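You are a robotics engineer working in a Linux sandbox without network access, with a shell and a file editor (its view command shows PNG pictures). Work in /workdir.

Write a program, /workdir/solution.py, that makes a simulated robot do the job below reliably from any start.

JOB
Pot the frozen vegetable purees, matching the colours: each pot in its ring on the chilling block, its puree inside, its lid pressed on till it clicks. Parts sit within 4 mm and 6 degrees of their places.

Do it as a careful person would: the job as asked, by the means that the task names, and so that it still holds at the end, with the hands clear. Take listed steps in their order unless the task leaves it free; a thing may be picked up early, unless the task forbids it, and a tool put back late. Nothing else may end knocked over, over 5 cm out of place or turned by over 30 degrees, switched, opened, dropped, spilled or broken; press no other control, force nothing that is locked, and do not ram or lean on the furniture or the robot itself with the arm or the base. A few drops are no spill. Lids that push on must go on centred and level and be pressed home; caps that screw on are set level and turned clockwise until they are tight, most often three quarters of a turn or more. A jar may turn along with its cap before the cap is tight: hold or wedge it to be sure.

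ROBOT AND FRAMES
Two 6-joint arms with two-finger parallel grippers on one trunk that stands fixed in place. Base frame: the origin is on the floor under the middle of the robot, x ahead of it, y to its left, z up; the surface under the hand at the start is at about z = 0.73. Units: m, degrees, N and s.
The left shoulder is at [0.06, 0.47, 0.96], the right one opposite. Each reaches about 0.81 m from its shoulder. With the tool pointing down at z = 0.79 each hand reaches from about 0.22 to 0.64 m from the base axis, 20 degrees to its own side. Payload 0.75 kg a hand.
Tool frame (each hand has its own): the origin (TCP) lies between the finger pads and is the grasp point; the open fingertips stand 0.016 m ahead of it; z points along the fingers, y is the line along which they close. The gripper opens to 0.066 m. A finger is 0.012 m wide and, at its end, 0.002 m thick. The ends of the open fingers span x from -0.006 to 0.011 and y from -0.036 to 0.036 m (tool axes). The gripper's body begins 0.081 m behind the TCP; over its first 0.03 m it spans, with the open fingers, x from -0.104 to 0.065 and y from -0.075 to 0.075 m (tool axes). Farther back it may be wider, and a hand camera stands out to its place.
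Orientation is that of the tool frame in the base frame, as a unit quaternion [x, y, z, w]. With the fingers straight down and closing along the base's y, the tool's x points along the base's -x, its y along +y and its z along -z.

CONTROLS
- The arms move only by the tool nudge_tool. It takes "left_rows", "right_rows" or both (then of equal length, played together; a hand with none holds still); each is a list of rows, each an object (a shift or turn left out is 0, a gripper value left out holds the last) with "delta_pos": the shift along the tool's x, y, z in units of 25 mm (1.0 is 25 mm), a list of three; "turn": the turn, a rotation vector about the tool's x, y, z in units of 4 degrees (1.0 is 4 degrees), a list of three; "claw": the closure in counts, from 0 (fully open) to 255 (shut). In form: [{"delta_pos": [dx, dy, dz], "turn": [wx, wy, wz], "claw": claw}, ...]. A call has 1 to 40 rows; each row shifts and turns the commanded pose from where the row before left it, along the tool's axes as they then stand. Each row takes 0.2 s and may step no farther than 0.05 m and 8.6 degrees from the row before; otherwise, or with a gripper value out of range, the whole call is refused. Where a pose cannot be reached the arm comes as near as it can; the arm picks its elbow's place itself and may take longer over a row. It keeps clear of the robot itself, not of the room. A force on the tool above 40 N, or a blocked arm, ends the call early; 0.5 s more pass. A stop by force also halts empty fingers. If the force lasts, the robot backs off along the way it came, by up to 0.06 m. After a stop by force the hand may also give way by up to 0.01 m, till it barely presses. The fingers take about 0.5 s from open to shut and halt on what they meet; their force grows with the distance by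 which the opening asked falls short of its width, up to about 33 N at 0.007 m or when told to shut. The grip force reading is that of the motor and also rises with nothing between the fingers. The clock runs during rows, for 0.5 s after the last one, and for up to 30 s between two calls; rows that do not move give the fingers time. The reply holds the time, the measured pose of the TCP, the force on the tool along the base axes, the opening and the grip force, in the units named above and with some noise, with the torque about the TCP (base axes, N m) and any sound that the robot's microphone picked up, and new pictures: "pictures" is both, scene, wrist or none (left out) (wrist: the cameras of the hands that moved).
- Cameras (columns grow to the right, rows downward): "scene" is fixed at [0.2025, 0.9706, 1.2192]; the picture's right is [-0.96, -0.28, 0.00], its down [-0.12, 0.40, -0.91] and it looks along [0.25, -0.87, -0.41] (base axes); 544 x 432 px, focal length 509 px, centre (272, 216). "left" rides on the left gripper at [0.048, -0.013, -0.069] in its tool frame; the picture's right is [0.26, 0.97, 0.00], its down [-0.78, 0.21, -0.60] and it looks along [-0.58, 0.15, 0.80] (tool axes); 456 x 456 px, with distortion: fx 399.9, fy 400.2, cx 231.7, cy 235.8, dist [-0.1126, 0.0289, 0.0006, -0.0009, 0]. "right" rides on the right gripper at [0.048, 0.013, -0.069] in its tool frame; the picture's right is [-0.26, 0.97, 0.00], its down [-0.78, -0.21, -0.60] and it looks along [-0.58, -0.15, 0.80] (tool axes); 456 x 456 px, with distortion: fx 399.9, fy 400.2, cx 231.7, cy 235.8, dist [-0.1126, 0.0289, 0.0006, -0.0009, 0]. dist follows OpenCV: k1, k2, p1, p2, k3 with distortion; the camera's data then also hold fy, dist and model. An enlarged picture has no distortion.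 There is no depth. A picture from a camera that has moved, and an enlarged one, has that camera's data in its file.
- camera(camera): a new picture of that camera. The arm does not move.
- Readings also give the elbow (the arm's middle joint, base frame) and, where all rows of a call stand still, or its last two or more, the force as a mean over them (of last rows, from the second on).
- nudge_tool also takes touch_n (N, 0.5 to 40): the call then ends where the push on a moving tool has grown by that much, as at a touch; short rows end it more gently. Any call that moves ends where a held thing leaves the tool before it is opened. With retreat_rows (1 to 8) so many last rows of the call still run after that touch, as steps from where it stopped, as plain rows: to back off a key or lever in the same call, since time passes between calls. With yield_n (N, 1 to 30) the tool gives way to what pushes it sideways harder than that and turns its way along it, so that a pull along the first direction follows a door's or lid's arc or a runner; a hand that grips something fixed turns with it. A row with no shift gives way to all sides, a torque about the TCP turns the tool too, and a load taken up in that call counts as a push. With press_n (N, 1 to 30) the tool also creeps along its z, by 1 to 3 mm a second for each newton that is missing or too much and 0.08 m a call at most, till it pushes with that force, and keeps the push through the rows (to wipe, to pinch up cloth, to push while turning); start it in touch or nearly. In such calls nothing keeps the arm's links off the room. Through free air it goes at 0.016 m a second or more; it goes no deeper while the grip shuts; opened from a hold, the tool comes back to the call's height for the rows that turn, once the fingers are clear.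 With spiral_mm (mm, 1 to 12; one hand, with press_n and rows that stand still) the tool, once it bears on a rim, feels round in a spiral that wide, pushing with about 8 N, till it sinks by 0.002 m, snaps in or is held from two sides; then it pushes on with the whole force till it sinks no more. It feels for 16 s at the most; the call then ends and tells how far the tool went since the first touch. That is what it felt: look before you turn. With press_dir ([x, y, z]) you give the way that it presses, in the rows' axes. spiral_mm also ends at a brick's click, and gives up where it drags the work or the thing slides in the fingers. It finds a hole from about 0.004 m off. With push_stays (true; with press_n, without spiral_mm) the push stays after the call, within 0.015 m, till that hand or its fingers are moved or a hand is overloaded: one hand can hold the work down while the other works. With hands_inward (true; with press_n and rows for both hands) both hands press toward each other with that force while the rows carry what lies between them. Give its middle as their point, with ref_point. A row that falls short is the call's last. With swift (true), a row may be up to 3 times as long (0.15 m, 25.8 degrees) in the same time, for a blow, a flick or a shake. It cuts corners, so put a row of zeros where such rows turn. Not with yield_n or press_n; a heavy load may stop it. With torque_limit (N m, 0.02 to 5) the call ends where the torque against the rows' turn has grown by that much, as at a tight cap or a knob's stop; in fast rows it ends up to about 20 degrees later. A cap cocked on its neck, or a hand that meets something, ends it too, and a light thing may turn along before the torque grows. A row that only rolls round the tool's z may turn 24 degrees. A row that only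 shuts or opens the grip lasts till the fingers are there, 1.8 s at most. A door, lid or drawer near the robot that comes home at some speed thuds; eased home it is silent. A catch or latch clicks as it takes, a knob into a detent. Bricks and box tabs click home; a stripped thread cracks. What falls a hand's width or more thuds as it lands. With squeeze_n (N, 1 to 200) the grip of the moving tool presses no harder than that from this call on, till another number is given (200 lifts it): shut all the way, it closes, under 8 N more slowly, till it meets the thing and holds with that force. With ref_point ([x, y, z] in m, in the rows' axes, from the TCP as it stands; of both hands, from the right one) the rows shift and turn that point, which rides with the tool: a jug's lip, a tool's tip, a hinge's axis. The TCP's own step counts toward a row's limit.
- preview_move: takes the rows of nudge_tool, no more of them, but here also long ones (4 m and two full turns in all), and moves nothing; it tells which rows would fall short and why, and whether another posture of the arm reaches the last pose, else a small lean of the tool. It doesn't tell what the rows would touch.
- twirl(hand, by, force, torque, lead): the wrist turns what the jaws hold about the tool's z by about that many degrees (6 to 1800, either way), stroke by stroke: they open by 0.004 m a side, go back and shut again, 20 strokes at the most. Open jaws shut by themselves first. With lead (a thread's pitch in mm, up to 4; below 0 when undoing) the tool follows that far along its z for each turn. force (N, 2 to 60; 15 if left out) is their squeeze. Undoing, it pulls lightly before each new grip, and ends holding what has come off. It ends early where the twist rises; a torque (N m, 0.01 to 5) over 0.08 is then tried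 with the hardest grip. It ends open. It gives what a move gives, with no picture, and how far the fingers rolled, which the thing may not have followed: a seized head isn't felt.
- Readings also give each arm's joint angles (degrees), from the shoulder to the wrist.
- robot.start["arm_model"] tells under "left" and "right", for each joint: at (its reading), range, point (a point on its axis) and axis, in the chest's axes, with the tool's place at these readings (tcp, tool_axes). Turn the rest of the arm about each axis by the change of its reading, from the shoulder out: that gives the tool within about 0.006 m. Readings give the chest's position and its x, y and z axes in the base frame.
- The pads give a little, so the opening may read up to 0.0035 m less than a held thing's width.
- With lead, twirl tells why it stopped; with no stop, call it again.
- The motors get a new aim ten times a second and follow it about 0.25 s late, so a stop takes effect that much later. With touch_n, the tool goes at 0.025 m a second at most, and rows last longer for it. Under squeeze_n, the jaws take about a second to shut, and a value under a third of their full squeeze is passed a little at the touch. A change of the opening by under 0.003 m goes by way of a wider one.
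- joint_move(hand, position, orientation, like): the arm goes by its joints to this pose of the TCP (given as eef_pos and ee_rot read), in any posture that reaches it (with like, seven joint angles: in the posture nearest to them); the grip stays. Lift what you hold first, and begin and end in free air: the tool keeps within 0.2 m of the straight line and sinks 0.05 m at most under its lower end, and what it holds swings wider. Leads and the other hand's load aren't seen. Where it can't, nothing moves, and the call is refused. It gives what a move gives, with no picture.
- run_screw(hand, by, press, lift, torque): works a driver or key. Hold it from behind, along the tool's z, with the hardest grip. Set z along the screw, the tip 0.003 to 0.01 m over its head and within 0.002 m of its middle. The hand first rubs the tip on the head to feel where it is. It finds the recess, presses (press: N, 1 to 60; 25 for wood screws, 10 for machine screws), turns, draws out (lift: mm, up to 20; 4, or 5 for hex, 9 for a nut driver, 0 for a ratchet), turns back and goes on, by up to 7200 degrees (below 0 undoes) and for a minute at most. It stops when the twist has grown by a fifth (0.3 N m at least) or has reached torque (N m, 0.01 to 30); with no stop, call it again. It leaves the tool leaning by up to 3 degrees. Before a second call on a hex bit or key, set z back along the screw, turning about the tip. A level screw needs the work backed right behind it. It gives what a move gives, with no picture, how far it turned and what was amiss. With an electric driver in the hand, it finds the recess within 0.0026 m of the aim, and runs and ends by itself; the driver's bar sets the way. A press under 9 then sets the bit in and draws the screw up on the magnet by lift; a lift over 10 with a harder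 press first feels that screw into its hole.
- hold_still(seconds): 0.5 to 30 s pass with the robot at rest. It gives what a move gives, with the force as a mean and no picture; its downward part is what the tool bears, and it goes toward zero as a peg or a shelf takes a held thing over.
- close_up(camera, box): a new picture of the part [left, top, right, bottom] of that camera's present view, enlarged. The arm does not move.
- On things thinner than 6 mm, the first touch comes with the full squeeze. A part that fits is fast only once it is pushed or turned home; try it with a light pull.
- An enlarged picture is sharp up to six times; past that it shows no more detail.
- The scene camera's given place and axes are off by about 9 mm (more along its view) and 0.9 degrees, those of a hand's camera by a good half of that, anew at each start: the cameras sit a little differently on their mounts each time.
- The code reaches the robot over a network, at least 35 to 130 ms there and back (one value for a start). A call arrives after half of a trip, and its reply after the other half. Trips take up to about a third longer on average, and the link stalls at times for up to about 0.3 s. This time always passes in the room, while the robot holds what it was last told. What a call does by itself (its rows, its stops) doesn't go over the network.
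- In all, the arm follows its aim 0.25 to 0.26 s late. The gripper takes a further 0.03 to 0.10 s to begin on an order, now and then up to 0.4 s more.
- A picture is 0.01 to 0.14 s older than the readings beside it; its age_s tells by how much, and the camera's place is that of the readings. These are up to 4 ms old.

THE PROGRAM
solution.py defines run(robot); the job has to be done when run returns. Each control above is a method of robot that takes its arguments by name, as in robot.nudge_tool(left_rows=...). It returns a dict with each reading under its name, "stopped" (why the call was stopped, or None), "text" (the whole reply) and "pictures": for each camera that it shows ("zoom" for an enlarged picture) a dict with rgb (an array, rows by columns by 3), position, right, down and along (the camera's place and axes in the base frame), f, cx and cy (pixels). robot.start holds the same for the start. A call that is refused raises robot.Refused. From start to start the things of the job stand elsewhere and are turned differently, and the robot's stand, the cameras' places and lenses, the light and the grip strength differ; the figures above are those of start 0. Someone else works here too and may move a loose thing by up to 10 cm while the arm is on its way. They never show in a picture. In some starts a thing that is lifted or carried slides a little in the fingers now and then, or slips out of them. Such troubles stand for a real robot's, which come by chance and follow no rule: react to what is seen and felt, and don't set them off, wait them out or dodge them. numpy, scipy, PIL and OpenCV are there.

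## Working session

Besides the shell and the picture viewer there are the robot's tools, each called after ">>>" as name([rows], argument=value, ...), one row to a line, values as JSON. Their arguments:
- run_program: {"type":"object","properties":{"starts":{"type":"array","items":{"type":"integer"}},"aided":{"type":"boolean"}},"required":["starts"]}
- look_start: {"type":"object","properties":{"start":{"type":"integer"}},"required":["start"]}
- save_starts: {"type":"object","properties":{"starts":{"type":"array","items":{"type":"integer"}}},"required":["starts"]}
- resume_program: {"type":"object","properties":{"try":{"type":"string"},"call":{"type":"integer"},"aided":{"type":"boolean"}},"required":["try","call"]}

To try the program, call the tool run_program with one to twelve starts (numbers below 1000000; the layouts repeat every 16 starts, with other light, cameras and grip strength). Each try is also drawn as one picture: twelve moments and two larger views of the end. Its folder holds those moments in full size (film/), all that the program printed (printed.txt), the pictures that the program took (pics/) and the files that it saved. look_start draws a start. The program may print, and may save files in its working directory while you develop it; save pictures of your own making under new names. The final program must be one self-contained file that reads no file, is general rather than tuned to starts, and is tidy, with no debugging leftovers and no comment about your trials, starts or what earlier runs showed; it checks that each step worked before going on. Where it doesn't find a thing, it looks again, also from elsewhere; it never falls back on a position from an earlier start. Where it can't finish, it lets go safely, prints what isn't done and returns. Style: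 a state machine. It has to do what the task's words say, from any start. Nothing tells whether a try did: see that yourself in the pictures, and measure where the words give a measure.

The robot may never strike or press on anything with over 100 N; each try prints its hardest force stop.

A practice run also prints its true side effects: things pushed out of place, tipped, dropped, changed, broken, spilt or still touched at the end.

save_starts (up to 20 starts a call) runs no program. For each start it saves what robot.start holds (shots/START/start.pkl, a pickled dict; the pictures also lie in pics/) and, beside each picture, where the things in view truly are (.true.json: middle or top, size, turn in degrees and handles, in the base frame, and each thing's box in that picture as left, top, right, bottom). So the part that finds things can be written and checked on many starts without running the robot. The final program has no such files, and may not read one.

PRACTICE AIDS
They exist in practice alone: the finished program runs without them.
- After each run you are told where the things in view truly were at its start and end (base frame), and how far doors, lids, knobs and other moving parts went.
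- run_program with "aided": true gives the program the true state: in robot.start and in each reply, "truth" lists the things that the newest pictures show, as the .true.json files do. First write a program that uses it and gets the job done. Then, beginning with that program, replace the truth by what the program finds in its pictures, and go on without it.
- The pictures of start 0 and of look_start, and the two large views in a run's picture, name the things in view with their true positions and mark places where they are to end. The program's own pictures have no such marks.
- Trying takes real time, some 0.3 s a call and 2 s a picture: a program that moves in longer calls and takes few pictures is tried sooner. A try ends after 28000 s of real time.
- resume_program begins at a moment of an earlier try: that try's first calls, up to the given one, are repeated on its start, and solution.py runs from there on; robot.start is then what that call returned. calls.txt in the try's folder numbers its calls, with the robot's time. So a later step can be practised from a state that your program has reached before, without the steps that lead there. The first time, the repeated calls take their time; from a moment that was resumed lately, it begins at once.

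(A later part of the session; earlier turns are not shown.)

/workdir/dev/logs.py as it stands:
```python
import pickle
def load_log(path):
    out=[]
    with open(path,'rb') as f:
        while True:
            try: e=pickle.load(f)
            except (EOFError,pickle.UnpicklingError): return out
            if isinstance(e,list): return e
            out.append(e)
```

>>> run_program(starts=[16,17,18,19,20,21,22,23,24,25,26,31], aided=true)

```text
start 16: the program ran to its end; ended at 1130 s after 773 calls; force stops 0; side effects: none; picture: runs/018_start16/film.png
truly, at the start (base frame, m): chilling block middle [0.53, 0.0, 0.74], turned -90.0 degrees; orange freezer pot middle [0.632, 0.284, 0.761], turned 42.0 degrees; frozen carrot puree middle [0.399, 0.077, 0.745], turned 176.0 degrees; green freezer pot middle [0.754, 0.276, 0.752], turned 87.0 degrees; frozen pea puree middle [0.595, -0.341, 0.754], turned 99.0 degrees; red freezer pot middle [0.599, 0.197, 0.761], turned -46.0 degrees; frozen tomato puree middle [0.418, 0.227, 0.754], turned 103.0 degrees; yellow freezer pot middle [0.565, 0.383, 0.761], turned -5.0 degrees; frozen pumpkin puree middle [0.493, 0.484, 0.745], turned -127.0 degrees; white freezer pot middle [0.682, 0.457, 0.757], turned -99.0 degrees; frozen potato puree middle [0.503, -0.422, 0.754], turned 104.0 degrees; purple freezer pot middle [0.374, 0.324, 0.757], turned 33.0 degrees; frozen beetroot puree middle [0.323, 0.006, 0.745], turned -178.0 degrees; orange pot lid middle [0.669, -0.468, 0.742], turned 18.0 degrees; green pot lid middle [0.398, -0.15, 0.743], turned 175.0 degrees; red pot lid middle [0.537, -0.179, 0.747], turned -24.0 degrees
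truly, at the end (base frame, m): chilling block middle [0.53, 0.0, 0.74], turned -90.0 degrees; orange freezer pot middle [0.573, 0.081, 0.758], turned 13.0 degrees; frozen carrot puree middle [0.399, 0.077, 0.745], turned 176.0 degrees; green freezer pot middle [0.573, 0.001, 0.758], turned 51.0 degrees; frozen pea puree middle [0.595, -0.341, 0.754], turned 99.0 degrees; red freezer pot middle [0.573, -0.083, 0.758], turned -73.0 degrees; frozen tomato puree middle [0.418, 0.227, 0.754], turned 103.0 degrees; yellow freezer pot middle [0.488, 0.083, 0.758], turned -37.0 degrees; frozen pumpkin puree middle [0.493, 0.484, 0.745], turned -127.0 degrees; white freezer pot middle [0.489, -0.001, 0.758], turned -151.0 degrees; frozen potato puree middle [0.503, -0.422, 0.754], turned 104.0 degrees; purple freezer pot middle [0.489, -0.084, 0.758], turned 13.0 degrees; frozen beetroot puree middle [0.323, 0.006, 0.745], turned -178.0 degrees; orange pot lid middle [0.573, 0.081, 0.777], turned 60.0 degrees; green pot lid middle [0.564, -0.005, 0.782], turned 70.0 degrees; red pot lid middle [0.573, -0.084, 0.777], turned -15.0 degrees
[773] !!! Not done: red lid, green lid, orange lid, purple lid, white lid, yellow lid | real 1692 s, cpu 84 s, calls 773

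start 17: the program ran to its end; ended at 1114 s after 755 calls; force stops 0; side effects: none; picture: runs/018_start17/film.png
truly, at the start (base frame, m): chilling block middle [0.53, 0.0, 0.74], turned -90.0 degrees; orange freezer pot middle [0.515, 0.498, 0.752], turned 25.0 degrees; frozen carrot puree middle [0.376, 0.006, 0.745], turned -96.0 degrees; green freezer pot middle [0.761, 0.351, 0.752], turned 53.0 degrees; frozen pea puree middle [0.374, -0.254, 0.75], turned -127.0 degrees; red freezer pot middle [0.539, 0.169, 0.761], turned -91.0 degrees; frozen tomato puree middle [0.369, 0.079, 0.745], turned -176.0 degrees; yellow freezer pot middle [0.649, 0.514, 0.752], turned 42.0 degrees; frozen pumpkin puree middle [0.621, 0.299, 0.754], turned -36.0 degrees; white freezer pot middle [0.53, 0.335, 0.761], turned -13.0 degrees; frozen potato puree middle [0.446, -0.35, 0.754], turned 52.0 degrees; purple freezer pot middle [0.438, 0.313, 0.761], turned -109.0 degrees; frozen beetroot puree middle [0.724, 0.258, 0.745], turned -23.0 degrees; orange pot lid middle [0.527, -0.429, 0.747], turned -25.0 degrees; green pot lid middle [0.718, -0.527, 0.738], turned 48.0 degrees; red pot lid middle [0.695, -0.278, 0.743], turned -8.0 degrees
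truly, at the end (base frame, m): chilling block middle [0.53, 0.0, 0.74], turned -90.0 degrees; orange freezer pot middle [0.573, 0.083, 0.758], turned -5.0 degrees; frozen carrot puree middle [0.376, 0.006, 0.745], turned -96.0 degrees; green freezer pot middle [0.573, -0.001, 0.758], turned 26.0 degrees; frozen pea puree middle [0.374, -0.254, 0.75], turned -127.0 degrees; frozen tomato puree middle [0.369, 0.079, 0.745], turned -176.0 degrees; yellow freezer pot middle [0.487, 0.081, 0.758], turned -4.0 degrees; frozen pumpkin puree middle [0.621, 0.299, 0.754], turned -36.0 degrees; white freezer pot middle [0.487, 0.001, 0.758], turned -34.0 degrees; frozen potato puree middle [0.446, -0.35, 0.754], turned 52.0 degrees; frozen beetroot puree middle [0.724, 0.258, 0.745], turned -23.0 degrees; orange pot lid middle [0.573, 0.083, 0.776], turned 128.0 degrees; green pot lid middle [0.575, 0.002, 0.782], turned 125.0 degrees; red pot lid middle [0.571, -0.083, 0.777], turned 1.0 degrees; yellow pot lid middle [0.744, -0.393, 0.738], turned -154.0 degrees; white pot lid middle [0.501, -0.256, 0.747], turned 144.0 degrees
[755] !!! Not done: red lid, green lid, orange lid, purple lid, white lid, yellow lid | real 1741 s, cpu 79 s, calls 755

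start 18: the program ran to its end; ended at 1091 s after 799 calls; force stops 0; side effects: none; picture: runs/018_start18/film.png
truly, at the start (base frame, m): chilling block middle [0.555, 0.015, 0.74], turned -88.0 degrees; orange freezer pot middle [0.246, 0.306, 0.752], turned -13.0 degrees; frozen carrot puree middle [0.402, 0.035, 0.745], turned 12.0 degrees; green freezer pot middle [0.624, 0.52, 0.752], turned -95.0 degrees; red freezer pot middle [0.514, 0.274, 0.761], turned 104.0 degrees; frozen tomato puree middle [0.637, 0.239, 0.754], turned 87.0 degrees; yellow freezer pot middle [0.639, 0.314, 0.761], turned 79.0 degrees; frozen pumpkin puree middle [0.519, 0.483, 0.745], turned 123.0 degrees; white freezer pot middle [0.748, 0.347, 0.752], turned -129.0 degrees; frozen potato puree middle [0.334, 0.02, 0.745], turned 21.0 degrees; purple freezer pot middle [0.368, 0.214, 0.756], turned -124.0 degrees; frozen beetroot puree middle [0.434, 0.414, 0.754], turned 97.0 degrees; orange pot lid middle [0.632, -0.557, 0.738], turned 91.0 degrees; green pot lid middle [0.399, -0.152, 0.743], turned 44.0 degrees; red pot lid middle [0.653, -0.405, 0.747], turned -114.0 degrees; yellow pot lid middle [0.673, -0.264, 0.746], turned 68.0 degrees
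truly, at the end (base frame, m): chilling block middle [0.555, 0.015, 0.74], turned -88.0 degrees; orange freezer pot middle [0.596, 0.096, 0.758], turned 79.0 degrees; frozen carrot puree middle [0.402, 0.035, 0.745], turned 12.0 degrees; green freezer pot middle [0.598, 0.015, 0.758], turned -113.0 degrees; frozen pea puree middle [0.338, -0.462, 0.745], turned 58.0 degrees; red freezer pot middle [0.598, -0.066, 0.758], turned 43.0 degrees; frozen tomato puree middle [0.637, 0.239, 0.754], turned 87.0 degrees; yellow freezer pot middle [0.511, 0.095, 0.758], turned 57.0 degrees; frozen pumpkin puree middle [0.519, 0.483, 0.745], turned 123.0 degrees; white freezer pot middle [0.514, 0.014, 0.758], turned -172.0 degrees; frozen potato puree middle [0.334, 0.02, 0.745], turned 21.0 degrees; purple freezer pot middle [0.514, -0.07, 0.758], turned -52.0 degrees; frozen beetroot puree middle [0.434, 0.414, 0.754], turned 97.0 degrees; orange pot lid middle [0.596, 0.096, 0.776], turned 133.0 degrees; green pot lid middle [0.597, 0.015, 0.777], turned 65.0 degrees; red pot lid middle [0.598, -0.067, 0.777], turned -133.0 degrees
[799] !!! Not done: red lid, green lid, purple lid, white lid, yellow lid | real 1656 s, cpu 67 s, calls 799

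start 19: the program ran to its end; ended at 1213 s after 782 calls; force stops 0; side effects: none; picture: runs/018_start19/film.png
truly, at the start (base frame, m): chilling block middle [0.524, 0.006, 0.74], turned -81.0 degrees; orange freezer pot middle [0.547, 0.463, 0.757], turned 108.0 degrees; frozen carrot puree middle [0.367, -0.166, 0.745], turned -80.0 degrees; green freezer pot middle [0.339, 0.248, 0.752], turned 126.0 degrees; frozen pea puree middle [0.458, -0.511, 0.745], turned 18.0 degrees; red freezer pot middle [0.298, 0.029, 0.752], turned -12.0 degrees; frozen tomato puree middle [0.561, 0.208, 0.754], turned 115.0 degrees; yellow freezer pot middle [0.738, 0.304, 0.752], turned -150.0 degrees; frozen pumpkin puree middle [0.375, 0.404, 0.75], turned -3.0 degrees; white freezer pot middle [0.78, 0.427, 0.752], turned 108.0 degrees; frozen potato puree middle [0.374, -0.047, 0.745], turned -56.0 degrees; purple freezer pot middle [0.489, 0.237, 0.761], turned -66.0 degrees; frozen beetroot puree middle [0.325, 0.121, 0.745], turned 138.0 degrees; orange pot lid middle [0.643, -0.515, 0.738], turned 45.0 degrees; green pot lid middle [0.613, -0.389, 0.747], turned -163.0 degrees; red pot lid middle [0.332, -0.282, 0.738], turned -112.0 degrees
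truly, at the end (base frame, m): chilling block middle [0.524, 0.006, 0.74], turned -81.0 degrees; frozen carrot puree middle [0.367, -0.166, 0.745], turned -80.0 degrees; frozen pea puree middle [0.458, -0.511, 0.745], turned 18.0 degrees; red freezer pot middle [0.579, -0.069, 0.758], turned -43.0 degrees; frozen tomato puree middle [0.561, 0.208, 0.754], turned 115.0 degrees; yellow freezer pot middle [0.472, 0.082, 0.758], turned 151.0 degrees; frozen pumpkin puree middle [0.375, 0.404, 0.75], turned -3.0 degrees; white freezer pot middle [0.482, -0.001, 0.758], turned 97.0 degrees; frozen potato puree middle [0.374, -0.047, 0.745], turned -56.0 degrees; frozen beetroot puree middle [0.325, 0.121, 0.745], turned 138.0 degrees; orange pot lid middle [0.553, 0.092, 0.776], turned 122.0 degrees; green pot lid middle [0.564, 0.014, 0.776], turned -175.0 degrees; red pot lid middle [0.579, -0.069, 0.776], turned -33.0 degrees; yellow pot lid middle [0.654, -0.301, 0.747], turned 52.0 degrees; white pot lid middle [0.483, -0.391, 0.747], turned -149.0 degrees; purple pot lid middle [0.494, -0.081, 0.776], turned -146.0 degrees
[782] !!! Not done: red lid, green lid, orange lid, purple lid, white lid, yellow lid | real 1741 s, cpu 89 s, calls 782

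start 20: the program ran to its end; ended at 1062 s after 711 calls; force stops 0; side effects: none; picture: runs/018_start20/film.png
truly, at the start (base frame, m): chilling block middle [0.546, -0.009, 0.74], turned -96.0 degrees; orange freezer pot middle [0.713, 0.427, 0.752], turned -134.0 degrees; frozen carrot puree middle [0.44, -0.246, 0.754], turned 107.0 degrees; green freezer pot middle [0.608, 0.334, 0.761], turned -23.0 degrees; frozen pea puree middle [0.362, -0.128, 0.745], turned -83.0 degrees; red freezer pot middle [0.301, 0.38, 0.752], turned 88.0 degrees; frozen tomato puree middle [0.566, 0.515, 0.745], turned 140.0 degrees; yellow freezer pot middle [0.474, 0.254, 0.761], turned 76.0 degrees; frozen pumpkin puree middle [0.491, 0.334, 0.754], turned 70.0 degrees; white freezer pot middle [0.352, 0.298, 0.757], turned -39.0 degrees; frozen potato puree middle [0.408, -0.489, 0.745], turned -62.0 degrees; purple freezer pot middle [0.453, 0.419, 0.761], turned 79.0 degrees; frozen beetroot puree middle [0.37, -0.012, 0.745], turned -87.0 degrees; orange pot lid middle [0.621, -0.515, 0.738], turned 81.0 degrees; green pot lid middle [0.337, -0.252, 0.738], turned 45.0 degrees; red pot lid middle [0.621, -0.248, 0.747], turned -61.0 degrees
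truly, at the end (base frame, m): chilling block middle [0.546, -0.009, 0.74], turned -96.0 degrees; orange freezer pot middle [0.597, 0.067, 0.758], turned -153.0 degrees; frozen carrot puree middle [0.44, -0.246, 0.754], turned 107.0 degrees; green freezer pot middle [0.588, -0.012, 0.758], turned -20.0 degrees; frozen pea puree middle [0.362, -0.128, 0.745], turned -83.0 degrees; red freezer pot middle [0.58, -0.096, 0.758], turned 37.0 degrees; frozen tomato puree middle [0.566, 0.515, 0.745], turned 140.0 degrees; yellow freezer pot middle [0.512, 0.078, 0.758], turned 73.0 degrees; white freezer pot middle [0.503, -0.003, 0.758], turned -1.0 degrees; frozen potato puree middle [0.408, -0.489, 0.745], turned -62.0 degrees; purple freezer pot middle [0.494, -0.087, 0.758], turned 72.0 degrees; frozen beetroot puree middle [0.37, -0.012, 0.745], turned -87.0 degrees; orange pot lid middle [0.598, 0.067, 0.777], turned -151.0 degrees; green pot lid middle [0.586, -0.012, 0.782], turned 31.0 degrees; red pot lid middle [0.56, -0.106, 0.776], turned -46.0 degrees; yellow pot lid middle [0.658, -0.37, 0.747], turned -132.0 degrees
[711] !!! Not done: red lid, green lid, orange lid, purple lid, white lid, yellow lid | real 1669 s, cpu 71 s, calls 711

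start 21: the program ran to its end; ended at 1155 s after 754 calls; force stops 0; side effects: none; picture: runs/018_start21/film.png
truly, at the start (base frame, m): chilling block middle [0.553, 0.009, 0.74], turned -97.0 degrees; orange freezer pot middle [0.587, 0.296, 0.761], turned 10.0 degrees; frozen carrot puree middle [0.4, 0.099, 0.745], turned -123.0 degrees; green freezer pot middle [0.759, 0.282, 0.752], turned -37.0 degrees; frozen pea puree middle [0.375, -0.203, 0.75], turned 2.0 degrees; red freezer pot middle [0.425, 0.492, 0.752], turned -103.0 degrees; frozen tomato puree middle [0.618, 0.504, 0.745], turned 22.0 degrees; yellow freezer pot middle [0.479, 0.215, 0.761], turned 49.0 degrees; frozen pumpkin puree middle [0.299, 0.361, 0.745], turned -3.0 degrees; white freezer pot middle [0.73, 0.382, 0.752], turned -46.0 degrees; frozen potato puree middle [0.557, -0.169, 0.754], turned -132.0 degrees; purple freezer pot middle [0.288, 0.172, 0.752], turned 18.0 degrees; frozen beetroot puree middle [0.33, -0.007, 0.745], turned -109.0 degrees; orange pot lid middle [0.544, -0.392, 0.747], turned -126.0 degrees; green pot lid middle [0.543, -0.5, 0.738], turned -58.0 degrees; red pot lid middle [0.376, -0.112, 0.738], turned -104.0 degrees
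truly, at the end (base frame, m): chilling block middle [0.553, 0.009, 0.74], turned -97.0 degrees; orange freezer pot middle [0.605, 0.083, 0.758], turned 5.0 degrees; frozen carrot puree middle [0.4, 0.099, 0.745], turned -123.0 degrees; green freezer pot middle [0.596, 0.002, 0.758], turned -50.0 degrees; frozen pea puree middle [0.375, -0.203, 0.75], turned 2.0 degrees; red freezer pot middle [0.586, -0.077, 0.758], turned -180.0 degrees; frozen tomato puree middle [0.618, 0.504, 0.745], turned 22.0 degrees; yellow freezer pot middle [0.521, 0.097, 0.758], turned 43.0 degrees; frozen pumpkin puree middle [0.299, 0.361, 0.745], turned -3.0 degrees; white freezer pot middle [0.511, 0.015, 0.758], turned -80.0 degrees; frozen potato puree middle [0.557, -0.169, 0.754], turned -132.0 degrees; purple freezer pot middle [0.5, -0.066, 0.758], turned 7.0 degrees; frozen beetroot puree middle [0.33, -0.007, 0.745], turned -109.0 degrees; orange pot lid middle [0.605, 0.083, 0.776], turned -45.0 degrees; green pot lid middle [0.589, 0.008, 0.783], turned 155.0 degrees; red pot lid middle [0.577, -0.085, 0.782], turned -153.0 degrees
[754] !!! Not done: red lid, green lid, orange lid, purple lid, white lid, yellow lid | real 1684 s, cpu 79 s, calls 754

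start 22: the program ran to its end; ended at 947 s after 678 calls; force stops 0; side effects: none; picture: runs/018_start22/film.png
truly, at the start (base frame, m): chilling block middle [0.48, -0.002, 0.74], turned 0.0 degrees; orange freezer pot middle [0.323, 0.17, 0.752], turned 26.0 degrees; frozen carrot puree middle [0.368, -0.507, 0.745], turned -98.0 degrees; green freezer pot middle [0.759, 0.411, 0.752], turned 87.0 degrees; frozen pea puree middle [0.352, -0.391, 0.745], turned -21.0 degrees; red freezer pot middle [0.449, 0.431, 0.761], turned 102.0 degrees; frozen tomato puree middle [0.603, 0.414, 0.754], turned -85.0 degrees; yellow freezer pot middle [0.522, 0.31, 0.761], turned 12.0 degrees; frozen pumpkin puree middle [0.296, 0.254, 0.745], turned 44.0 degrees; white freezer pot middle [0.541, 0.436, 0.761], turned -173.0 degrees; frozen potato puree middle [0.45, -0.274, 0.754], turned 75.0 degrees; purple freezer pot middle [0.689, 0.32, 0.757], turned -2.0 degrees; frozen beetroot puree middle [0.317, 0.326, 0.745], turned -85.0 degrees; orange pot lid middle [0.728, -0.463, 0.738], turned -70.0 degrees; green pot lid middle [0.558, -0.506, 0.738], turned -25.0 degrees; red pot lid middle [0.473, -0.151, 0.744], turned 160.0 degrees
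truly, at the end (base frame, m): chilling block middle [0.48, -0.002, 0.74], turned 0.0 degrees; orange freezer pot middle [0.399, 0.04, 0.758], turned 46.0 degrees; frozen carrot puree middle [0.368, -0.507, 0.745], turned -98.0 degrees; green freezer pot middle [0.481, 0.041, 0.758], turned 26.0 degrees; frozen pea puree middle [0.352, -0.391, 0.745], turned -21.0 degrees; red freezer pot middle [0.563, 0.041, 0.758], turned 75.0 degrees; frozen tomato puree middle [0.603, 0.414, 0.754], turned -85.0 degrees; yellow freezer pot middle [0.399, -0.044, 0.758], turned -25.0 degrees; frozen pumpkin puree middle [0.296, 0.254, 0.745], turned 44.0 degrees; white freezer pot middle [0.479, -0.045, 0.758], turned 161.0 degrees; frozen potato puree middle [0.45, -0.274, 0.754], turned 75.0 degrees; purple freezer pot middle [0.563, -0.043, 0.758], turned -179.0 degrees; frozen beetroot puree middle [0.317, 0.326, 0.745], turned -85.0 degrees; orange pot lid middle [0.395, 0.037, 0.783], turned -17.0 degrees; green pot lid middle [0.481, 0.041, 0.776], turned 63.0 degrees; red pot lid middle [0.574, 0.041, 0.782], turned 116.0 degrees
[678] !!! Not done: red lid, green lid, orange lid, purple lid, white lid, yellow lid | real 1453 s, cpu 67 s, calls 678

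start 23: the program ran to its end; ended at 1035 s after 722 calls; force stops 0; side effects: none; picture: runs/018_start23/film.png
truly, at the start (base frame, m): chilling block middle [0.507, 0.008, 0.74], turned -94.0 degrees; orange freezer pot middle [0.516, 0.366, 0.761], turned -61.0 degrees; frozen carrot puree middle [0.507, -0.336, 0.754], turned 63.0 degrees; green freezer pot middle [0.56, 0.472, 0.756], turned -167.0 degrees; frozen pea puree middle [0.466, -0.417, 0.754], turned 85.0 degrees; red freezer pot middle [0.329, 0.134, 0.752], turned 107.0 degrees; frozen tomato puree middle [0.76, 0.372, 0.745], turned 179.0 degrees; yellow freezer pot middle [0.668, 0.468, 0.757], turned -104.0 degrees; frozen pumpkin puree middle [0.43, 0.348, 0.754], turned -59.0 degrees; white freezer pot middle [0.371, 0.427, 0.758], turned 47.0 degrees; purple freezer pot middle [0.719, 0.279, 0.752], turned 42.0 degrees; frozen beetroot puree middle [0.472, 0.203, 0.754], turned -153.0 degrees; orange pot lid middle [0.766, -0.364, 0.738], turned 152.0 degrees; green pot lid middle [0.36, -0.197, 0.738], turned -150.0 degrees; red pot lid middle [0.615, -0.394, 0.747], turned -163.0 degrees; yellow pot lid middle [0.598, -0.206, 0.747], turned -87.0 degrees
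truly, at the end (base frame, m): chilling block middle [0.507, 0.008, 0.74], turned -94.0 degrees; orange freezer pot middle [0.556, 0.087, 0.758], turned -77.0 degrees; green freezer pot middle [0.548, 0.003, 0.758], turned 165.0 degrees; frozen pea puree middle [0.466, -0.417, 0.754], turned 85.0 degrees; red freezer pot middle [0.545, -0.077, 0.758], turned 73.0 degrees; frozen tomato puree middle [0.76, 0.372, 0.745], turned 179.0 degrees; yellow freezer pot middle [0.471, 0.093, 0.758], turned -158.0 degrees; frozen pumpkin puree middle [0.431, 0.348, 0.754], turned -59.0 degrees; white freezer pot middle [0.466, 0.011, 0.758], turned 85.0 degrees; frozen potato puree middle [0.277, -0.278, 0.745], turned -82.0 degrees; purple freezer pot middle [0.461, -0.07, 0.758], turned 6.0 degrees; frozen beetroot puree middle [0.473, 0.202, 0.754], turned -153.0 degrees; orange pot lid middle [0.554, 0.086, 0.782], turned -32.0 degrees; green pot lid middle [0.548, 0.003, 0.777], turned 166.0 degrees; red pot lid middle [0.545, -0.077, 0.776], turned -93.0 degrees; yellow pot lid middle [0.598, -0.206, 0.747], turned -87.0 degrees
[722] !!! Not done: red lid, green lid, orange lid, purple lid, white lid, yellow lid | real 1622 s, cpu 71 s, calls 722

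start 24: the program ran to its end; ended at 1030 s after 693 calls; force stops 0; side effects: none; picture: runs/018_start24/film.png
truly, at the start (base frame, m): chilling block middle [0.448, -0.003, 0.74], turned 99.0 degrees; orange freezer pot middle [0.376, 0.389, 0.758], turned 96.0 degrees; frozen carrot puree middle [0.647, -0.374, 0.754], turned -7.0 degrees; green freezer pot middle [0.693, 0.361, 0.756], turned 158.0 degrees; frozen pea puree middle [0.45, -0.332, 0.754], turned 21.0 degrees; red freezer pot middle [0.421, 0.507, 0.752], turned -140.0 degrees; frozen tomato puree middle [0.319, 0.224, 0.745], turned -73.0 degrees; yellow freezer pot middle [0.775, 0.436, 0.752], turned -67.0 degrees; frozen pumpkin puree middle [0.601, 0.519, 0.745], turned 92.0 degrees; white freezer pot middle [0.523, 0.509, 0.752], turned -9.0 degrees; frozen potato puree middle [0.29, -0.154, 0.745], turned -156.0 degrees; purple freezer pot middle [0.518, 0.41, 0.761], turned 109.0 degrees; frozen beetroot puree middle [0.61, 0.287, 0.754], turned 29.0 degrees; orange pot lid middle [0.547, -0.354, 0.747], turned 81.0 degrees; green pot lid middle [0.612, -0.024, 0.738], turned 58.0 degrees; red pot lid middle [0.612, 0.111, 0.738], turned -107.0 degrees
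truly, at the end (base frame, m): chilling block middle [0.448, -0.003, 0.74], turned 99.0 degrees; orange freezer pot middle [0.419, -0.09, 0.758], turned 178.0 degrees; frozen carrot puree middle [0.647, -0.374, 0.754], turned -7.0 degrees; green freezer pot middle [0.407, -0.008, 0.758], turned 70.0 degrees; frozen pea puree middle [0.45, -0.332, 0.754], turned 21.0 degrees; red freezer pot middle [0.394, 0.07, 0.758], turned 178.0 degrees; frozen tomato puree middle [0.319, 0.224, 0.745], turned -73.0 degrees; yellow freezer pot middle [0.501, -0.078, 0.758], turned 152.0 degrees; frozen pumpkin puree middle [0.601, 0.519, 0.745], turned 92.0 degrees; white freezer pot middle [0.49, 0.005, 0.758], turned -61.0 degrees; frozen potato puree middle [0.29, -0.154, 0.745], turned -156.0 degrees; purple freezer pot middle [0.479, 0.084, 0.758], turned 84.0 degrees; frozen beetroot puree middle [0.61, 0.287, 0.754], turned 29.0 degrees; orange pot lid middle [0.415, -0.09, 0.783], turned 139.0 degrees; green pot lid middle [0.401, -0.01, 0.783], turned 95.0 degrees; red pot lid middle [0.399, 0.07, 0.783], turned 156.0 degrees
[693] !!! Not done: red lid, green lid, orange lid, purple lid, white lid, yellow lid | real 1506 s, cpu 68 s, calls 693

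start 25: the program ran to its end; ended at 1133 s after 782 calls; force stops 0; side effects: none; picture: runs/018_start25/film.png
truly, at the start (base frame, m): chilling block middle [0.571, 0.007, 0.74], turned -89.0 degrees; orange freezer pot middle [0.393, 0.146, 0.757], turned 164.0 degrees; frozen carrot puree middle [0.463, -0.422, 0.754], turned -100.0 degrees; green freezer pot middle [0.511, 0.491, 0.752], turned -86.0 degrees; frozen pea puree middle [0.546, -0.228, 0.754], turned 153.0 degrees; red freezer pot middle [0.441, 0.308, 0.761], turned -31.0 degrees; frozen tomato puree middle [0.442, 0.415, 0.754], turned 75.0 degrees; yellow freezer pot middle [0.61, 0.294, 0.761], turned -149.0 degrees; frozen pumpkin puree middle [0.71, 0.27, 0.745], turned -129.0 degrees; white freezer pot middle [0.531, 0.266, 0.761], turned -173.0 degrees; frozen potato puree middle [0.332, -0.179, 0.745], turned 70.0 degrees; purple freezer pot middle [0.306, 0.191, 0.752], turned 3.0 degrees; frozen beetroot puree middle [0.373, 0.027, 0.745], turned -116.0 degrees; orange pot lid middle [0.67, -0.492, 0.738], turned 167.0 degrees; green pot lid middle [0.281, -0.299, 0.738], turned -82.0 degrees; red pot lid middle [0.432, -0.312, 0.747], turned -180.0 degrees
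truly, at the end (base frame, m): chilling block middle [0.571, 0.007, 0.74], turned -89.0 degrees; orange freezer pot middle [0.614, 0.088, 0.758], turned -146.0 degrees; frozen carrot puree middle [0.463, -0.422, 0.754], turned -100.0 degrees; green freezer pot middle [0.614, 0.008, 0.758], turned -70.0 degrees; frozen pea puree middle [0.546, -0.228, 0.754], turned 153.0 degrees; red freezer pot middle [0.614, -0.076, 0.758], turned -158.0 degrees; frozen tomato puree middle [0.442, 0.415, 0.754], turned 75.0 degrees; yellow freezer pot middle [0.527, 0.088, 0.758], turned -170.0 degrees; frozen pumpkin puree middle [0.71, 0.27, 0.745], turned -129.0 degrees; white freezer pot middle [0.528, 0.008, 0.758], turned 178.0 degrees; frozen potato puree middle [0.332, -0.179, 0.745], turned 70.0 degrees; purple freezer pot middle [0.529, -0.074, 0.758], turned -13.0 degrees; frozen beetroot puree middle [0.373, 0.027, 0.745], turned -116.0 degrees; orange pot lid middle [0.611, 0.091, 0.782], turned -70.0 degrees; green pot lid middle [0.614, 0.008, 0.776], turned -134.0 degrees; red pot lid middle [0.613, -0.076, 0.777], turned 122.0 degrees
[782] !!! Not done: red lid, green lid, orange lid, purple lid, white lid, yellow lid | real 1746 s, cpu 79 s, calls 782

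start 26: the program ran to its end; ended at 1312 s after 847 calls; force stops 0; side effects: none; picture: runs/018_start26/film.png
truly, at the start (base frame, m): chilling block middle [0.53, 0.0, 0.74], turned -90.0 degrees; orange freezer pot middle [0.485, 0.312, 0.761], turned 3.0 degrees; frozen carrot puree middle [0.458, -0.463, 0.75], turned 31.0 degrees; green freezer pot middle [0.386, 0.489, 0.752], turned 166.0 degrees; frozen pea puree middle [0.772, -0.402, 0.745], turned -60.0 degrees; red freezer pot middle [0.536, 0.508, 0.752], turned -57.0 degrees; frozen tomato puree middle [0.628, 0.387, 0.754], turned -142.0 degrees; yellow freezer pot middle [0.375, 0.302, 0.758], turned 64.0 degrees; frozen pumpkin puree middle [0.315, 0.15, 0.745], turned 58.0 degrees; white freezer pot middle [0.748, 0.4, 0.752], turned -87.0 degrees; frozen potato puree middle [0.36, -0.042, 0.745], turned 109.0 degrees; purple freezer pot middle [0.66, 0.305, 0.761], turned 105.0 degrees; frozen beetroot puree middle [0.479, 0.401, 0.754], turned 62.0 degrees; orange pot lid middle [0.523, -0.175, 0.747], turned -170.0 degrees; green pot lid middle [0.336, -0.3, 0.738], turned 149.0 degrees; red pot lid middle [0.342, 0.071, 0.738], turned -157.0 degrees
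truly, at the end (base frame, m): chilling block middle [0.53, 0.0, 0.74], turned -90.0 degrees; orange freezer pot middle [0.573, 0.081, 0.758], turned 13.0 degrees; frozen carrot puree middle [0.458, -0.463, 0.75], turned 31.0 degrees; green freezer pot middle [0.573, 0.001, 0.758], turned 177.0 degrees; frozen pea puree middle [0.772, -0.402, 0.745], turned -60.0 degrees; red freezer pot middle [0.573, -0.081, 0.758], turned -136.0 degrees; frozen tomato puree middle [0.628, 0.387, 0.754], turned -142.0 degrees; yellow freezer pot middle [0.487, 0.082, 0.758], turned 110.0 degrees; frozen pumpkin puree middle [0.315, 0.15, 0.745], turned 58.0 degrees; white freezer pot middle [0.487, 0.001, 0.758], turned -128.0 degrees; frozen potato puree middle [0.36, -0.042, 0.745], turned 109.0 degrees; purple freezer pot middle [0.489, -0.081, 0.758], turned 123.0 degrees; frozen beetroot puree middle [0.479, 0.401, 0.754], turned 62.0 degrees; orange pot lid middle [0.573, 0.081, 0.777], turned 159.0 degrees; green pot lid middle [0.573, 0.001, 0.777], turned 6.0 degrees; red pot lid middle [0.573, -0.081, 0.776], turned 171.0 degrees
[847] !!! Not done: red lid, green lid, orange lid, purple lid, white lid, yellow lid | real 1828 s, cpu 87 s, calls 847

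start 31: the program ran to its end; ended at 950 s after 724 calls; force stops 1, the hardest at 40 N; side effects: none; picture: runs/018_start31/film.png
truly, at the start (base frame, m): chilling block middle [0.393, -0.019, 0.74], turned 176.0 degrees; orange freezer pot middle [0.377, 0.436, 0.758], turned 99.0 degrees; frozen carrot puree middle [0.348, -0.182, 0.75], turned -124.0 degrees; green freezer pot middle [0.561, 0.423, 0.761], turned -162.0 degrees; red freezer pot middle [0.705, 0.481, 0.752], turned -163.0 degrees; frozen tomato puree middle [0.767, 0.407, 0.745], turned 59.0 degrees; yellow freezer pot middle [0.46, 0.425, 0.761], turned 4.0 degrees; frozen pumpkin puree middle [0.45, 0.148, 0.75], turned 127.0 degrees; white freezer pot middle [0.36, 0.204, 0.752], turned -160.0 degrees; frozen potato puree middle [0.7, -0.412, 0.745], turned -168.0 degrees; purple freezer pot middle [0.737, 0.308, 0.752], turned -20.0 degrees; frozen beetroot puree middle [0.527, 0.349, 0.754], turned -78.0 degrees; orange pot lid middle [0.317, -0.258, 0.738], turned -79.0 degrees; green pot lid middle [0.444, -0.379, 0.747], turned 90.0 degrees; red pot lid middle [0.773, -0.378, 0.738], turned 178.0 degrees; yellow pot lid middle [0.598, -0.049, 0.738], turned -134.0 degrees
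truly, at the end (base frame, m): chilling block middle [0.393, -0.019, 0.74], turned 176.0 degrees; orange freezer pot middle [0.471, -0.068, 0.758], turned -116.0 degrees; frozen carrot puree middle [0.348, -0.182, 0.75], turned -124.0 degrees; green freezer pot middle [0.391, -0.06, 0.758], turned 165.0 degrees; frozen pea puree middle [0.336, -0.347, 0.745], turned -155.0 degrees; red freezer pot middle [0.309, -0.054, 0.758], turned 132.0 degrees; frozen tomato puree middle [0.767, 0.407, 0.745], turned 59.0 degrees; yellow freezer pot middle [0.479, 0.017, 0.758], turned -26.0 degrees; frozen pumpkin puree middle [0.45, 0.148, 0.75], turned 127.0 degrees; white freezer pot middle [0.397, 0.024, 0.758], turned 179.0 degrees; frozen potato puree middle [0.7, -0.412, 0.745], turned -168.0 degrees; purple freezer pot middle [0.313, 0.03, 0.758], turned -146.0 degrees; frozen beetroot puree middle [0.527, 0.349, 0.754], turned -78.0 degrees; orange pot lid middle [0.471, -0.068, 0.776], turned -84.0 degrees; green pot lid middle [0.391, -0.06, 0.776], turned 162.0 degrees; red pot lid middle [0.309, -0.054, 0.776], turned -65.0 degrees
[724] !!! Not done: red lid, green lid, orange lid, white lid, yellow lid | real 1520 s, cpu 63 s, calls 724
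```

```bash
cd /workdir/dev; cat > r_trials.py <<'E'
import json,glob,sys,numpy as np
np.set_printoptions(precision=1,suppress=True,linewidth=220,formatter={'float':lambda x:'%4.1f'%x})
T=[dict(json.loads(l),run=f.split('/')[-2][9:]) for f in sorted(glob.glob('/workdir/runs/%s*/trials.txt'%sys.argv[1])) for l in open(f)]
for t in T: t['ok']=t['clicked'] or (t['m1'][2]<4.5 and (not np.isfinite(t['s1'][2]) or t['s1'][2]<22))
if __name__=='__main__':
  for key in sorted({(t['k'],t['b']) for t in T}):
    A=[t for t in T if (t['k'],t['b'])==key];G=[t for t in A if t['ok']]
    print(key,'n',len(A),'ok',len(G),'clicked',sum(t['clicked'] for t in A),'dt %.1f'%np.mean([t['dt'] for t in A]),'m0',np.mean([t['m0'] for t in A],0),'m1',np.mean([t['m1'] for t in A],0),np.std([t['m1'] for t in A],0),'f',np.mean([t['f'] for t in A if t['f']],0),'pivot>7:',sum(t.get('pivot',0)>7 for t in A))
  if len(sys.argv)>2:
    for t in [t for t in T if t['run'] in sys.argv[2:] and np.isfinite(t['s1'][0])]:
        print(t['run'],t['n'],t['colour'][:3],t['k'],t['b']*1000,'e%.0f'%t['elbow'],np.array(t['m0']),np.array(t['m1']),np.array(t['s0'][:5]),np.array(t['s1'][:5]),'%.0fs p%.0f'%(t['dt'],t.get('pivot',0)),*([np.array(t['m2']),np.array(t['s2'][:5]),t['clicked2']] if 'm2' in t else []))
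E
python3 r_trials.py 018 16; python3 - <<'E'
from replay import *
log=load_log('/workdir/runs/018_start16/log.pkl');n=0
for name,k,r in log:
    if k.get('press_n')==16: print(k,r['text'][-900:]);break
E
```

```text
('0 plain', 0.0015) n 67 ok 1 clicked 0 dt 1.2 m0 [-1.7  0.0 12.9] m1 [-0.2 -0.1  9.1] [ 0.9  0.8  1.5] f [-2.3 -1.2  2.9] pivot>7: 7
('5 plain', 0.0015) n 67 ok 0 clicked 0 dt 1.2 m0 [-1.6  0.1 16.1] m1 [-1.0 -0.1 10.7] [ 0.9  0.8  3.5] f [-1.0  0.3  1.7] pivot>7: 2
('5 plain', 0.003) n 65 ok 0 clicked 0 dt 1.2 m0 [-3.1  0.1 16.5] m1 [-2.4 -0.2 11.6] [ 0.9  1.0  3.8] f [-0.8 -0.3  1.7] pivot>7: 0
('5 sweep', 0.003) n 65 ok 5 clicked 0 dt 1.8 m0 [-3.0  0.0 16.6] m1 [ 0.4 -0.4  7.8] [ 1.4  1.4  3.1] f [-6.1 -2.7  4.2] pivot>7: 0
('8 plain', 0.003) n 66 ok 0 clicked 0 dt 1.2 m0 [-3.1 -0.0 17.9] m1 [-2.8 -0.0 11.7] [ 0.9  0.8  4.2] f [-0.9 -0.0  1.6] pivot>7: 6
('8 sweep', 0.003) n 65 ok 4 clicked 0 dt 1.8 m0 [-3.2  0.0 18.0] m1 [-0.2 -0.2  7.1] [ 1.3  1.2  3.2] f [-5.8 -2.1  4.1] pivot>7: 1
16 247 red 5 plain 1.5 e60 [-0.7  0.1 14.7] [ 0.6 -0.3 10.4] [ 0.0  0.0 35.0  4.0  0.0] [ 0.6 -0.8 30.0  4.0  0.0] 1s p0
16 260 red 8 plain 3.0 e64 [-2.0  0.1 16.1] [-0.7 -0.3 12.1] [-1.4  0.2 36.0  6.0  0.0] [-0.8 -0.6 32.0  7.0  0.0] 1s p1
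16 273 red 8 sweep 3.0 e64 [-2.6 -0.1 16.5] [-0.7  1.1  1.6] [-2.2 -0.4 37.0  7.0  0.0] [-1.4  0.2 22.0  7.0  0.0] 2s p1
16 282 red 0 plain 1.5 e46 [-1.5 -1.2 14.3] [ 0.1 -0.5 10.2] [-0.2 -1.4 34.0  2.0  0.0] [-0.8 -0.6 29.0  2.0  3.0] 1s p0
16 291 red 5 sweep 3.0 e56 [-3.8  0.8 17.7] [ 0.6  1.9 10.8] [-2.8  0.4 38.0  3.0  0.0] [ 1.0  2.0 31.0  2.0  0.0] 2s p1 [ 4.7  0.3  8.7] [ 3.8  1.6 29.0  5.0  1.0] False
16 305 red 5 plain 3.0 e58 [-3.8 -0.3 13.7] [-0.7 -1.4 11.9] [-2.2 -0.4 33.0  7.0  0.0] [ 0.6 -0.8 31.0  5.0  3.0] 1s p4 [-2.0  1.0  4.1] [-1.4  0.2 24.0  9.0  1.0] False
16 316 red 0 plain 1.5 e41 [-1.1  0.0 14.5] [-0.7 -0.1  7.1] [-0.8 -0.6 34.0  1.0  0.0] [ 0.0  0.0 27.0  2.0  0.0] 1s p0 [ 0.8 -0.6  0.3] [ 0.0  0.0 20.0  1.0  0.0] False
16 329 red 5 plain 1.5 e52 [-2.2  0.8 14.6] [-1.4  1.0  9.3] [-2.8  0.4 34.0  4.0  0.0] [-2.0  1.0 29.0  4.0  1.0] 1s p0 [ 0.4 -0.8  4.1] [-1.4  0.2 24.0  5.0  0.0] False
16 364 gre 8 plain 3.0 e61 [-3.6  0.3 15.2] [-3.6  0.7  7.8] [-4.2  0.5 36.0  8.0  0.0] [-4.2  0.5 28.0  8.0  0.0] 1s p0
16 378 gre 5 plain 3.0 e59 [-2.5  1.1 14.2] [-1.1  0.5  9.5] [-3.4  1.1 34.0  6.0  0.0] [-1.4  0.2 29.0  6.0  0.0] 1s p0
16 390 gre 5 sweep 3.0 e58 [-2.7 -0.7 14.6] [ 2.4 -1.8  9.0] [-3.0 -1.1 35.0  5.0  0.0] [ 0.6 -0.8 27.0  6.0  5.0] 2s p0
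16 401 gre 8 sweep 3.0 e60 [-2.5  0.6 18.0] [-0.1  0.1  6.2] [-2.8  0.3 38.0  8.0  0.0] [-0.8 -0.6 25.0  8.0  2.0] 2s p0
16 411 gre 5 plain 1.5 e57 [-1.2  0.2 18.6] [-1.7  1.0 13.3] [-1.4  0.2 38.0  6.0  0.0] [-2.0  0.9 33.0  5.0  0.0] 1s p0 [-0.5  0.8  7.1] [-0.6  0.8 27.0  6.0  0.0] False
16 423 gre 5 sweep 3.0 e56 [-2.4 -0.8 17.2] [-0.1 -0.2  8.6] [-3.0 -1.1 37.0  5.0  0.0] [-1.4  0.2 28.0  5.0  3.0] 2s p0 [ 0.2  0.3  0.3] [ 0.0  0.0 20.0  5.0  0.0] False
16 433 gre 0 plain 1.5 e48 [-2.6  0.3 11.7] [-1.4 -0.1  9.3] [-2.8  0.3 32.0  0.0  0.0] [-2.8  0.3 30.0  0.0  1.0] 1s p11 [-2.7  0.4  1.2] [-1.4  0.2 22.0 11.0  1.0] False
16 468 gre 5 plain 3.0 e63 [-3.6  0.5 13.9] [-3.5  0.2  8.2] [-2.9  0.7 34.0  5.0  0.0] [-3.4 -1.3 28.0  5.0  0.0] 1s p1 [-1.4  0.3  7.9] [-2.2 -0.5 27.0  6.0  2.0] False
16 521 ora 8 plain 3.0 e68 [-3.5  0.5 16.0] [-3.8  0.6  8.6] [-3.4  1.1 36.0  8.0  0.0] [-5.3  0.6 28.0  8.0  1.0] 1s p0
16 532 ora 8 sweep 3.0 e68 [-2.7  1.1 18.1] [-1.1  0.7  2.4] [-3.4  1.1 38.0  8.0  0.0] [-1.2  0.7 22.0  7.0  0.0] 2s p0
16 544 ora 5 plain 1.5 e63 [-2.0  1.1 14.1] [-1.6 -0.1  8.8] [-2.5  1.4 34.0  4.0  0.0] [-2.5  1.4 28.0  4.0  2.0] 1s p0
16 555 ora 5 plain 3.0 e64 [-3.7  0.3 15.6] [-3.1 -0.1  9.0] [-3.4  1.1 36.0  5.0  0.0] [-3.2  0.2 29.0  5.0  0.0] 1s p0
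16 567 ora 0 plain 1.5 e56 [-1.7 -0.5 10.6] [ 1.7  1.1  9.6] [-1.0 -0.3 31.0  1.0  0.0] [-0.3  1.0 29.0  1.0  4.0] 1s p0 [ 1.4 -0.2 -0.6] [ 1.0  0.3 20.0  2.0  1.0] False
16 580 ora 8 plain 3.0 e67 [-1.8 -0.0 17.2] [-2.1 -0.6 10.7] [-2.2  0.4 37.0  8.0  0.0] [-1.9 -0.5 31.0  8.0  0.0] 1s p0 [-2.2 -0.7  1.9] [-1.2  0.7 22.0  8.0  0.0] False
16 592 ora 5 sweep 3.0 e64 [-2.9  0.1 16.6] [ 1.3 -1.4  8.7] [-3.2  0.2 37.0  5.0  0.0] [-1.2  0.7 27.0  5.0  6.0] 2s p0 [ 2.0 -0.5  0.1] [ 0.3 -1.0 20.0  5.0  0.0] False
16 602 ora 8 sweep 3.0 e67 [-3.6  0.9 20.5] [-0.6 -0.7 10.2] [-3.4  1.1 40.0  7.0  0.0] [-1.0 -0.3 30.0  7.0  0.0] 2s p0 [ 0.7 -1.4  5.5] [-1.0 -0.3 25.0  8.0  1.0] False
{'right_rows': [{}, {}], 'press_n': 16, 'press_dir': [-0.7162405884917805, -0.10820972864193242, 0.6894128473013738]} time: 513.8
left_eef_pos: [0.3937, 0.539, 1.0621]
left_ee_rot: [0.915, 0.269, 0.296, -0.056]
left_force: [0.5, -0.3, 1.1]
left_mean force: [0.78, -0.06, -0.18]
left_wrist_torque: [-0.02, 0.0, -0.02]
left_opening: 0.0659
left_grasp_force: 0.1
left_joint angles: [-4.1, -23.7, 0.0, 120.0, -16.4, 52.0, -145.0]
left_elbow: [-0.0061, 0.4651, 1.2589]
right_eef_pos: [0.5753, -0.0861, 0.8007]
right_ee_rot: [0.862, 0.451, 0.2, -0.117]
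right_force: [5.1, 2.6, 6.8]
right_mean force: [-0.49, -0.73, 4.91]
right_wrist_torque: [-0.21, -0.11, -0.05]
right_opening: 0.0562
right_grasp_force: 32.3
right_joint angles: [33.3, 54.6, 0.0, 56.1, 15.3, 45.7, 149.6]
right_elbow: [0.293, -0.317, 1.0851]
right joints allow a turn about the tool's z of: [20.0, -320.0]
chest position: [-0.0002, 0.0001, 0.9598]
chest axes: [[1.0, 0.0, 0.0001], [0.0, 1.0, 0.0], [-0.0001, 0.0, 1.0]]
```

```bash
cd /workdir/dev; python3 - <<'E'
import sys;sys.argv=['','018']
exec(open('r_trials.py').read().split("if __name__")[0])
for key in sorted({(t['k'],t['b']) for t in T}):
    A=[t for t in T if (t['k'],t['b'])==key and 'm2' in t]
    z=np.array([t['m2'][2] for t in A]);print(key,len(A),'depth<3:',(z<3).sum(),'3-6:',((z>=3)&(z<6)).sum(),'>6:',(z>=6).sum(),'click',sum(t['clicked2'] for t in A),'piv',sum(t.get('pivot',0)>9 for t in A),'m2',np.mean([t['m2'] for t in A],0),np.std([t['m2'] for t in A],0))
# truth vs belief
for s,m in(('s0','m0'),('s1','m1'),('s2','m2')):
    E=np.array([np.array(t[s][:3])-t[m] for t in T if s in t and np.isfinite(t[s][0]) and t[s][4]<1.5]);print(s,len(E),np.median(E,0),1.48*np.median(np.abs(E-np.median(E,0)),0))
# level lids: where they stick
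A=[t for t in T if t['k'].startswith('0') and np.isfinite(t['s1'][0])]
for t in sorted(A,key=lambda t:np.hypot(*t['s1'][:2])): print('%.1f:%d'%(np.hypot(*t['s1'][:2]),t['s1'][2]),end=' ')
print();A=[t for t in T if 's2' in t and np.isfinite(t['s2'][0])]
for t in sorted(A,key=lambda t:np.hypot(*t['s2'][:2])): print('%.1f:%d/%d'%(np.hypot(*t['s2'][:2]),t['s2'][2],t['s2'][3]),end=' ')
E
```

```text
('0 plain', 0.0015) 41 depth<3: 27 3-6: 0 >6: 14 click 0 piv 5 m2 [-0.0 -0.2  2.9] [ 2.1  1.5  4.2]
('5 plain', 0.0015) 37 depth<3: 18 3-6: 4 >6: 15 click 0 piv 2 m2 [-0.6 -0.3  4.6] [ 1.4  1.2  4.1]
('5 plain', 0.003) 28 depth<3: 4 3-6: 3 >6: 21 click 0 piv 0 m2 [-1.4  0.1  7.4] [ 1.3  1.4  4.1]
('5 sweep', 0.003) 33 depth<3: 23 3-6: 1 >6: 9 click 2 piv 0 m2 [ 1.4 -0.2  2.2] [ 1.8  1.8  4.0]
('8 plain', 0.003) 25 depth<3: 2 3-6: 10 >6: 13 click 0 piv 4 m2 [-2.6  0.6  6.7] [ 1.3  1.2  4.1]
('8 sweep', 0.003) 31 depth<3: 23 3-6: 2 >6: 6 click 0 piv 0 m2 [ 1.4 -0.5  2.5] [ 1.4  1.3  3.4]
s0 275 [-0.6  0.0 20.0] [ 0.6  0.5  0.6]
s1 207 [-0.8  0.1 20.0] [ 0.9  0.6  0.6]
s2 96 [-1.0  0.1 20.0] [ 1.5  0.9  0.7]
0.0:27 0.0:29 0.0:30 0.0:29 0.0:28 0.0:28 0.0:29 0.0:28 1.0:28 1.0:29 1.0:27 1.0:31 1.0:29 1.0:29 1.0:29 1.0:25 1.0:31 1.0:29 1.0:29 1.0:27 1.0:28 1.0:29 1.0:29 1.0:28 1.0:28 1.0:30 1.0:28 1.0:30 1.4:29 1.4:30 1.4:29 1.4:30 2.0:29 2.0:29 2.0:27 2.0:30 2.0:28 2.0:30 2.0:29 2.0:31 2.2:30 2.2:29 2.2:29 2.2:29 2.2:30 2.2:30 2.8:30 3.0:32 
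0.0:20/1 0.0:20/5 0.0:20/7 0.0:18/1 0.0:21/8 0.0:19/1 0.0:20/4 0.0:20/6 0.0:22/9 0.0:27/1 0.0:19/3 0.0:19/3 0.0:27/1 0.0:20/6 0.0:19/3 0.0:19/4 0.0:19/0 0.0:22/9 0.0:21/6 0.0:21/6 0.0:19/1 0.0:20/5 0.0:20/8 0.0:20/4 1.0:20/4 1.0:24/9 1.0:27/1 1.0:20/2 1.0:21/8 1.0:27/6 1.0:20/5 1.0:25/8 1.0:21/6 1.0:23/14 1.0:19/2 1.0:19/5 1.0:19/1 1.0:21/3 1.0:21/6 1.0:29/2 1.0:21/5 1.0:21/9 1.0:20/6 1.0:21/7 1.0:20/4 1.0:26/7 1.0:29/0 1.0:28/2 1.0:28/1 1.0:22/10 1.0:19/3 1.0:21/5 1.0:19/3 1.0:27/5 1.0:21/6 1.0:20/3 1.0:25/11 1.0:19/0 1.0:20/6 1.0:19/0 1.0:19/3 1.0:22/8 1.0:19/2 1.0:20/4 1.0:19/3 1.0:18/0 1.4:27/6 1.4:18/2 1.4:21/7 1.4:22/11 1.4:24/7 1.4:27/9 1.4:19/6 1.4:23/12 1.4:24/9 1.4:24/5 1.4:22/8 1.4:19/5 1.4:20/5 1.4:20/8 1.4:23/5 1.4:19/7 1.4:21/9 1.4:28/0 1.4:23/10 1.4:18/2 1.4:19/5 1.4:19/3 1.4:26/6 2.0:27/5 2.0:37/6 2.2:27/8 2.2:27/8 2.2:27/6 2.2:28/7 2.2:19/8 2.2:30/2 2.2:26/8 2.2:27/8 2.2:28/5 2.2:22/10 2.8:28/2 2.8:24/16 2.8:26/9 3.0:30/2 3.2:23/16 3.2:40/7 3.2:30/2 3.2:26/9 3.2:27/8 3.2:26/9 3.2:26/15 3.2:28/5 3.2:29/0 3.6:32/5 3.6:25/12 3.6:25/17 3.6:24/18 4.1:29/5 4.1:27/7 4.1:28/6 4.2:29/7 4.2:30/1 4.2:29/2 4.2:30/5 4.5:28/9 4.5:24/18 4.5:37/9 4.5:27/9 5.1:30/7 5.1:28/8 5.1:29/7 5.1:29/0 5.1:26/12 5.7:28/18 5.7:30/1 
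```

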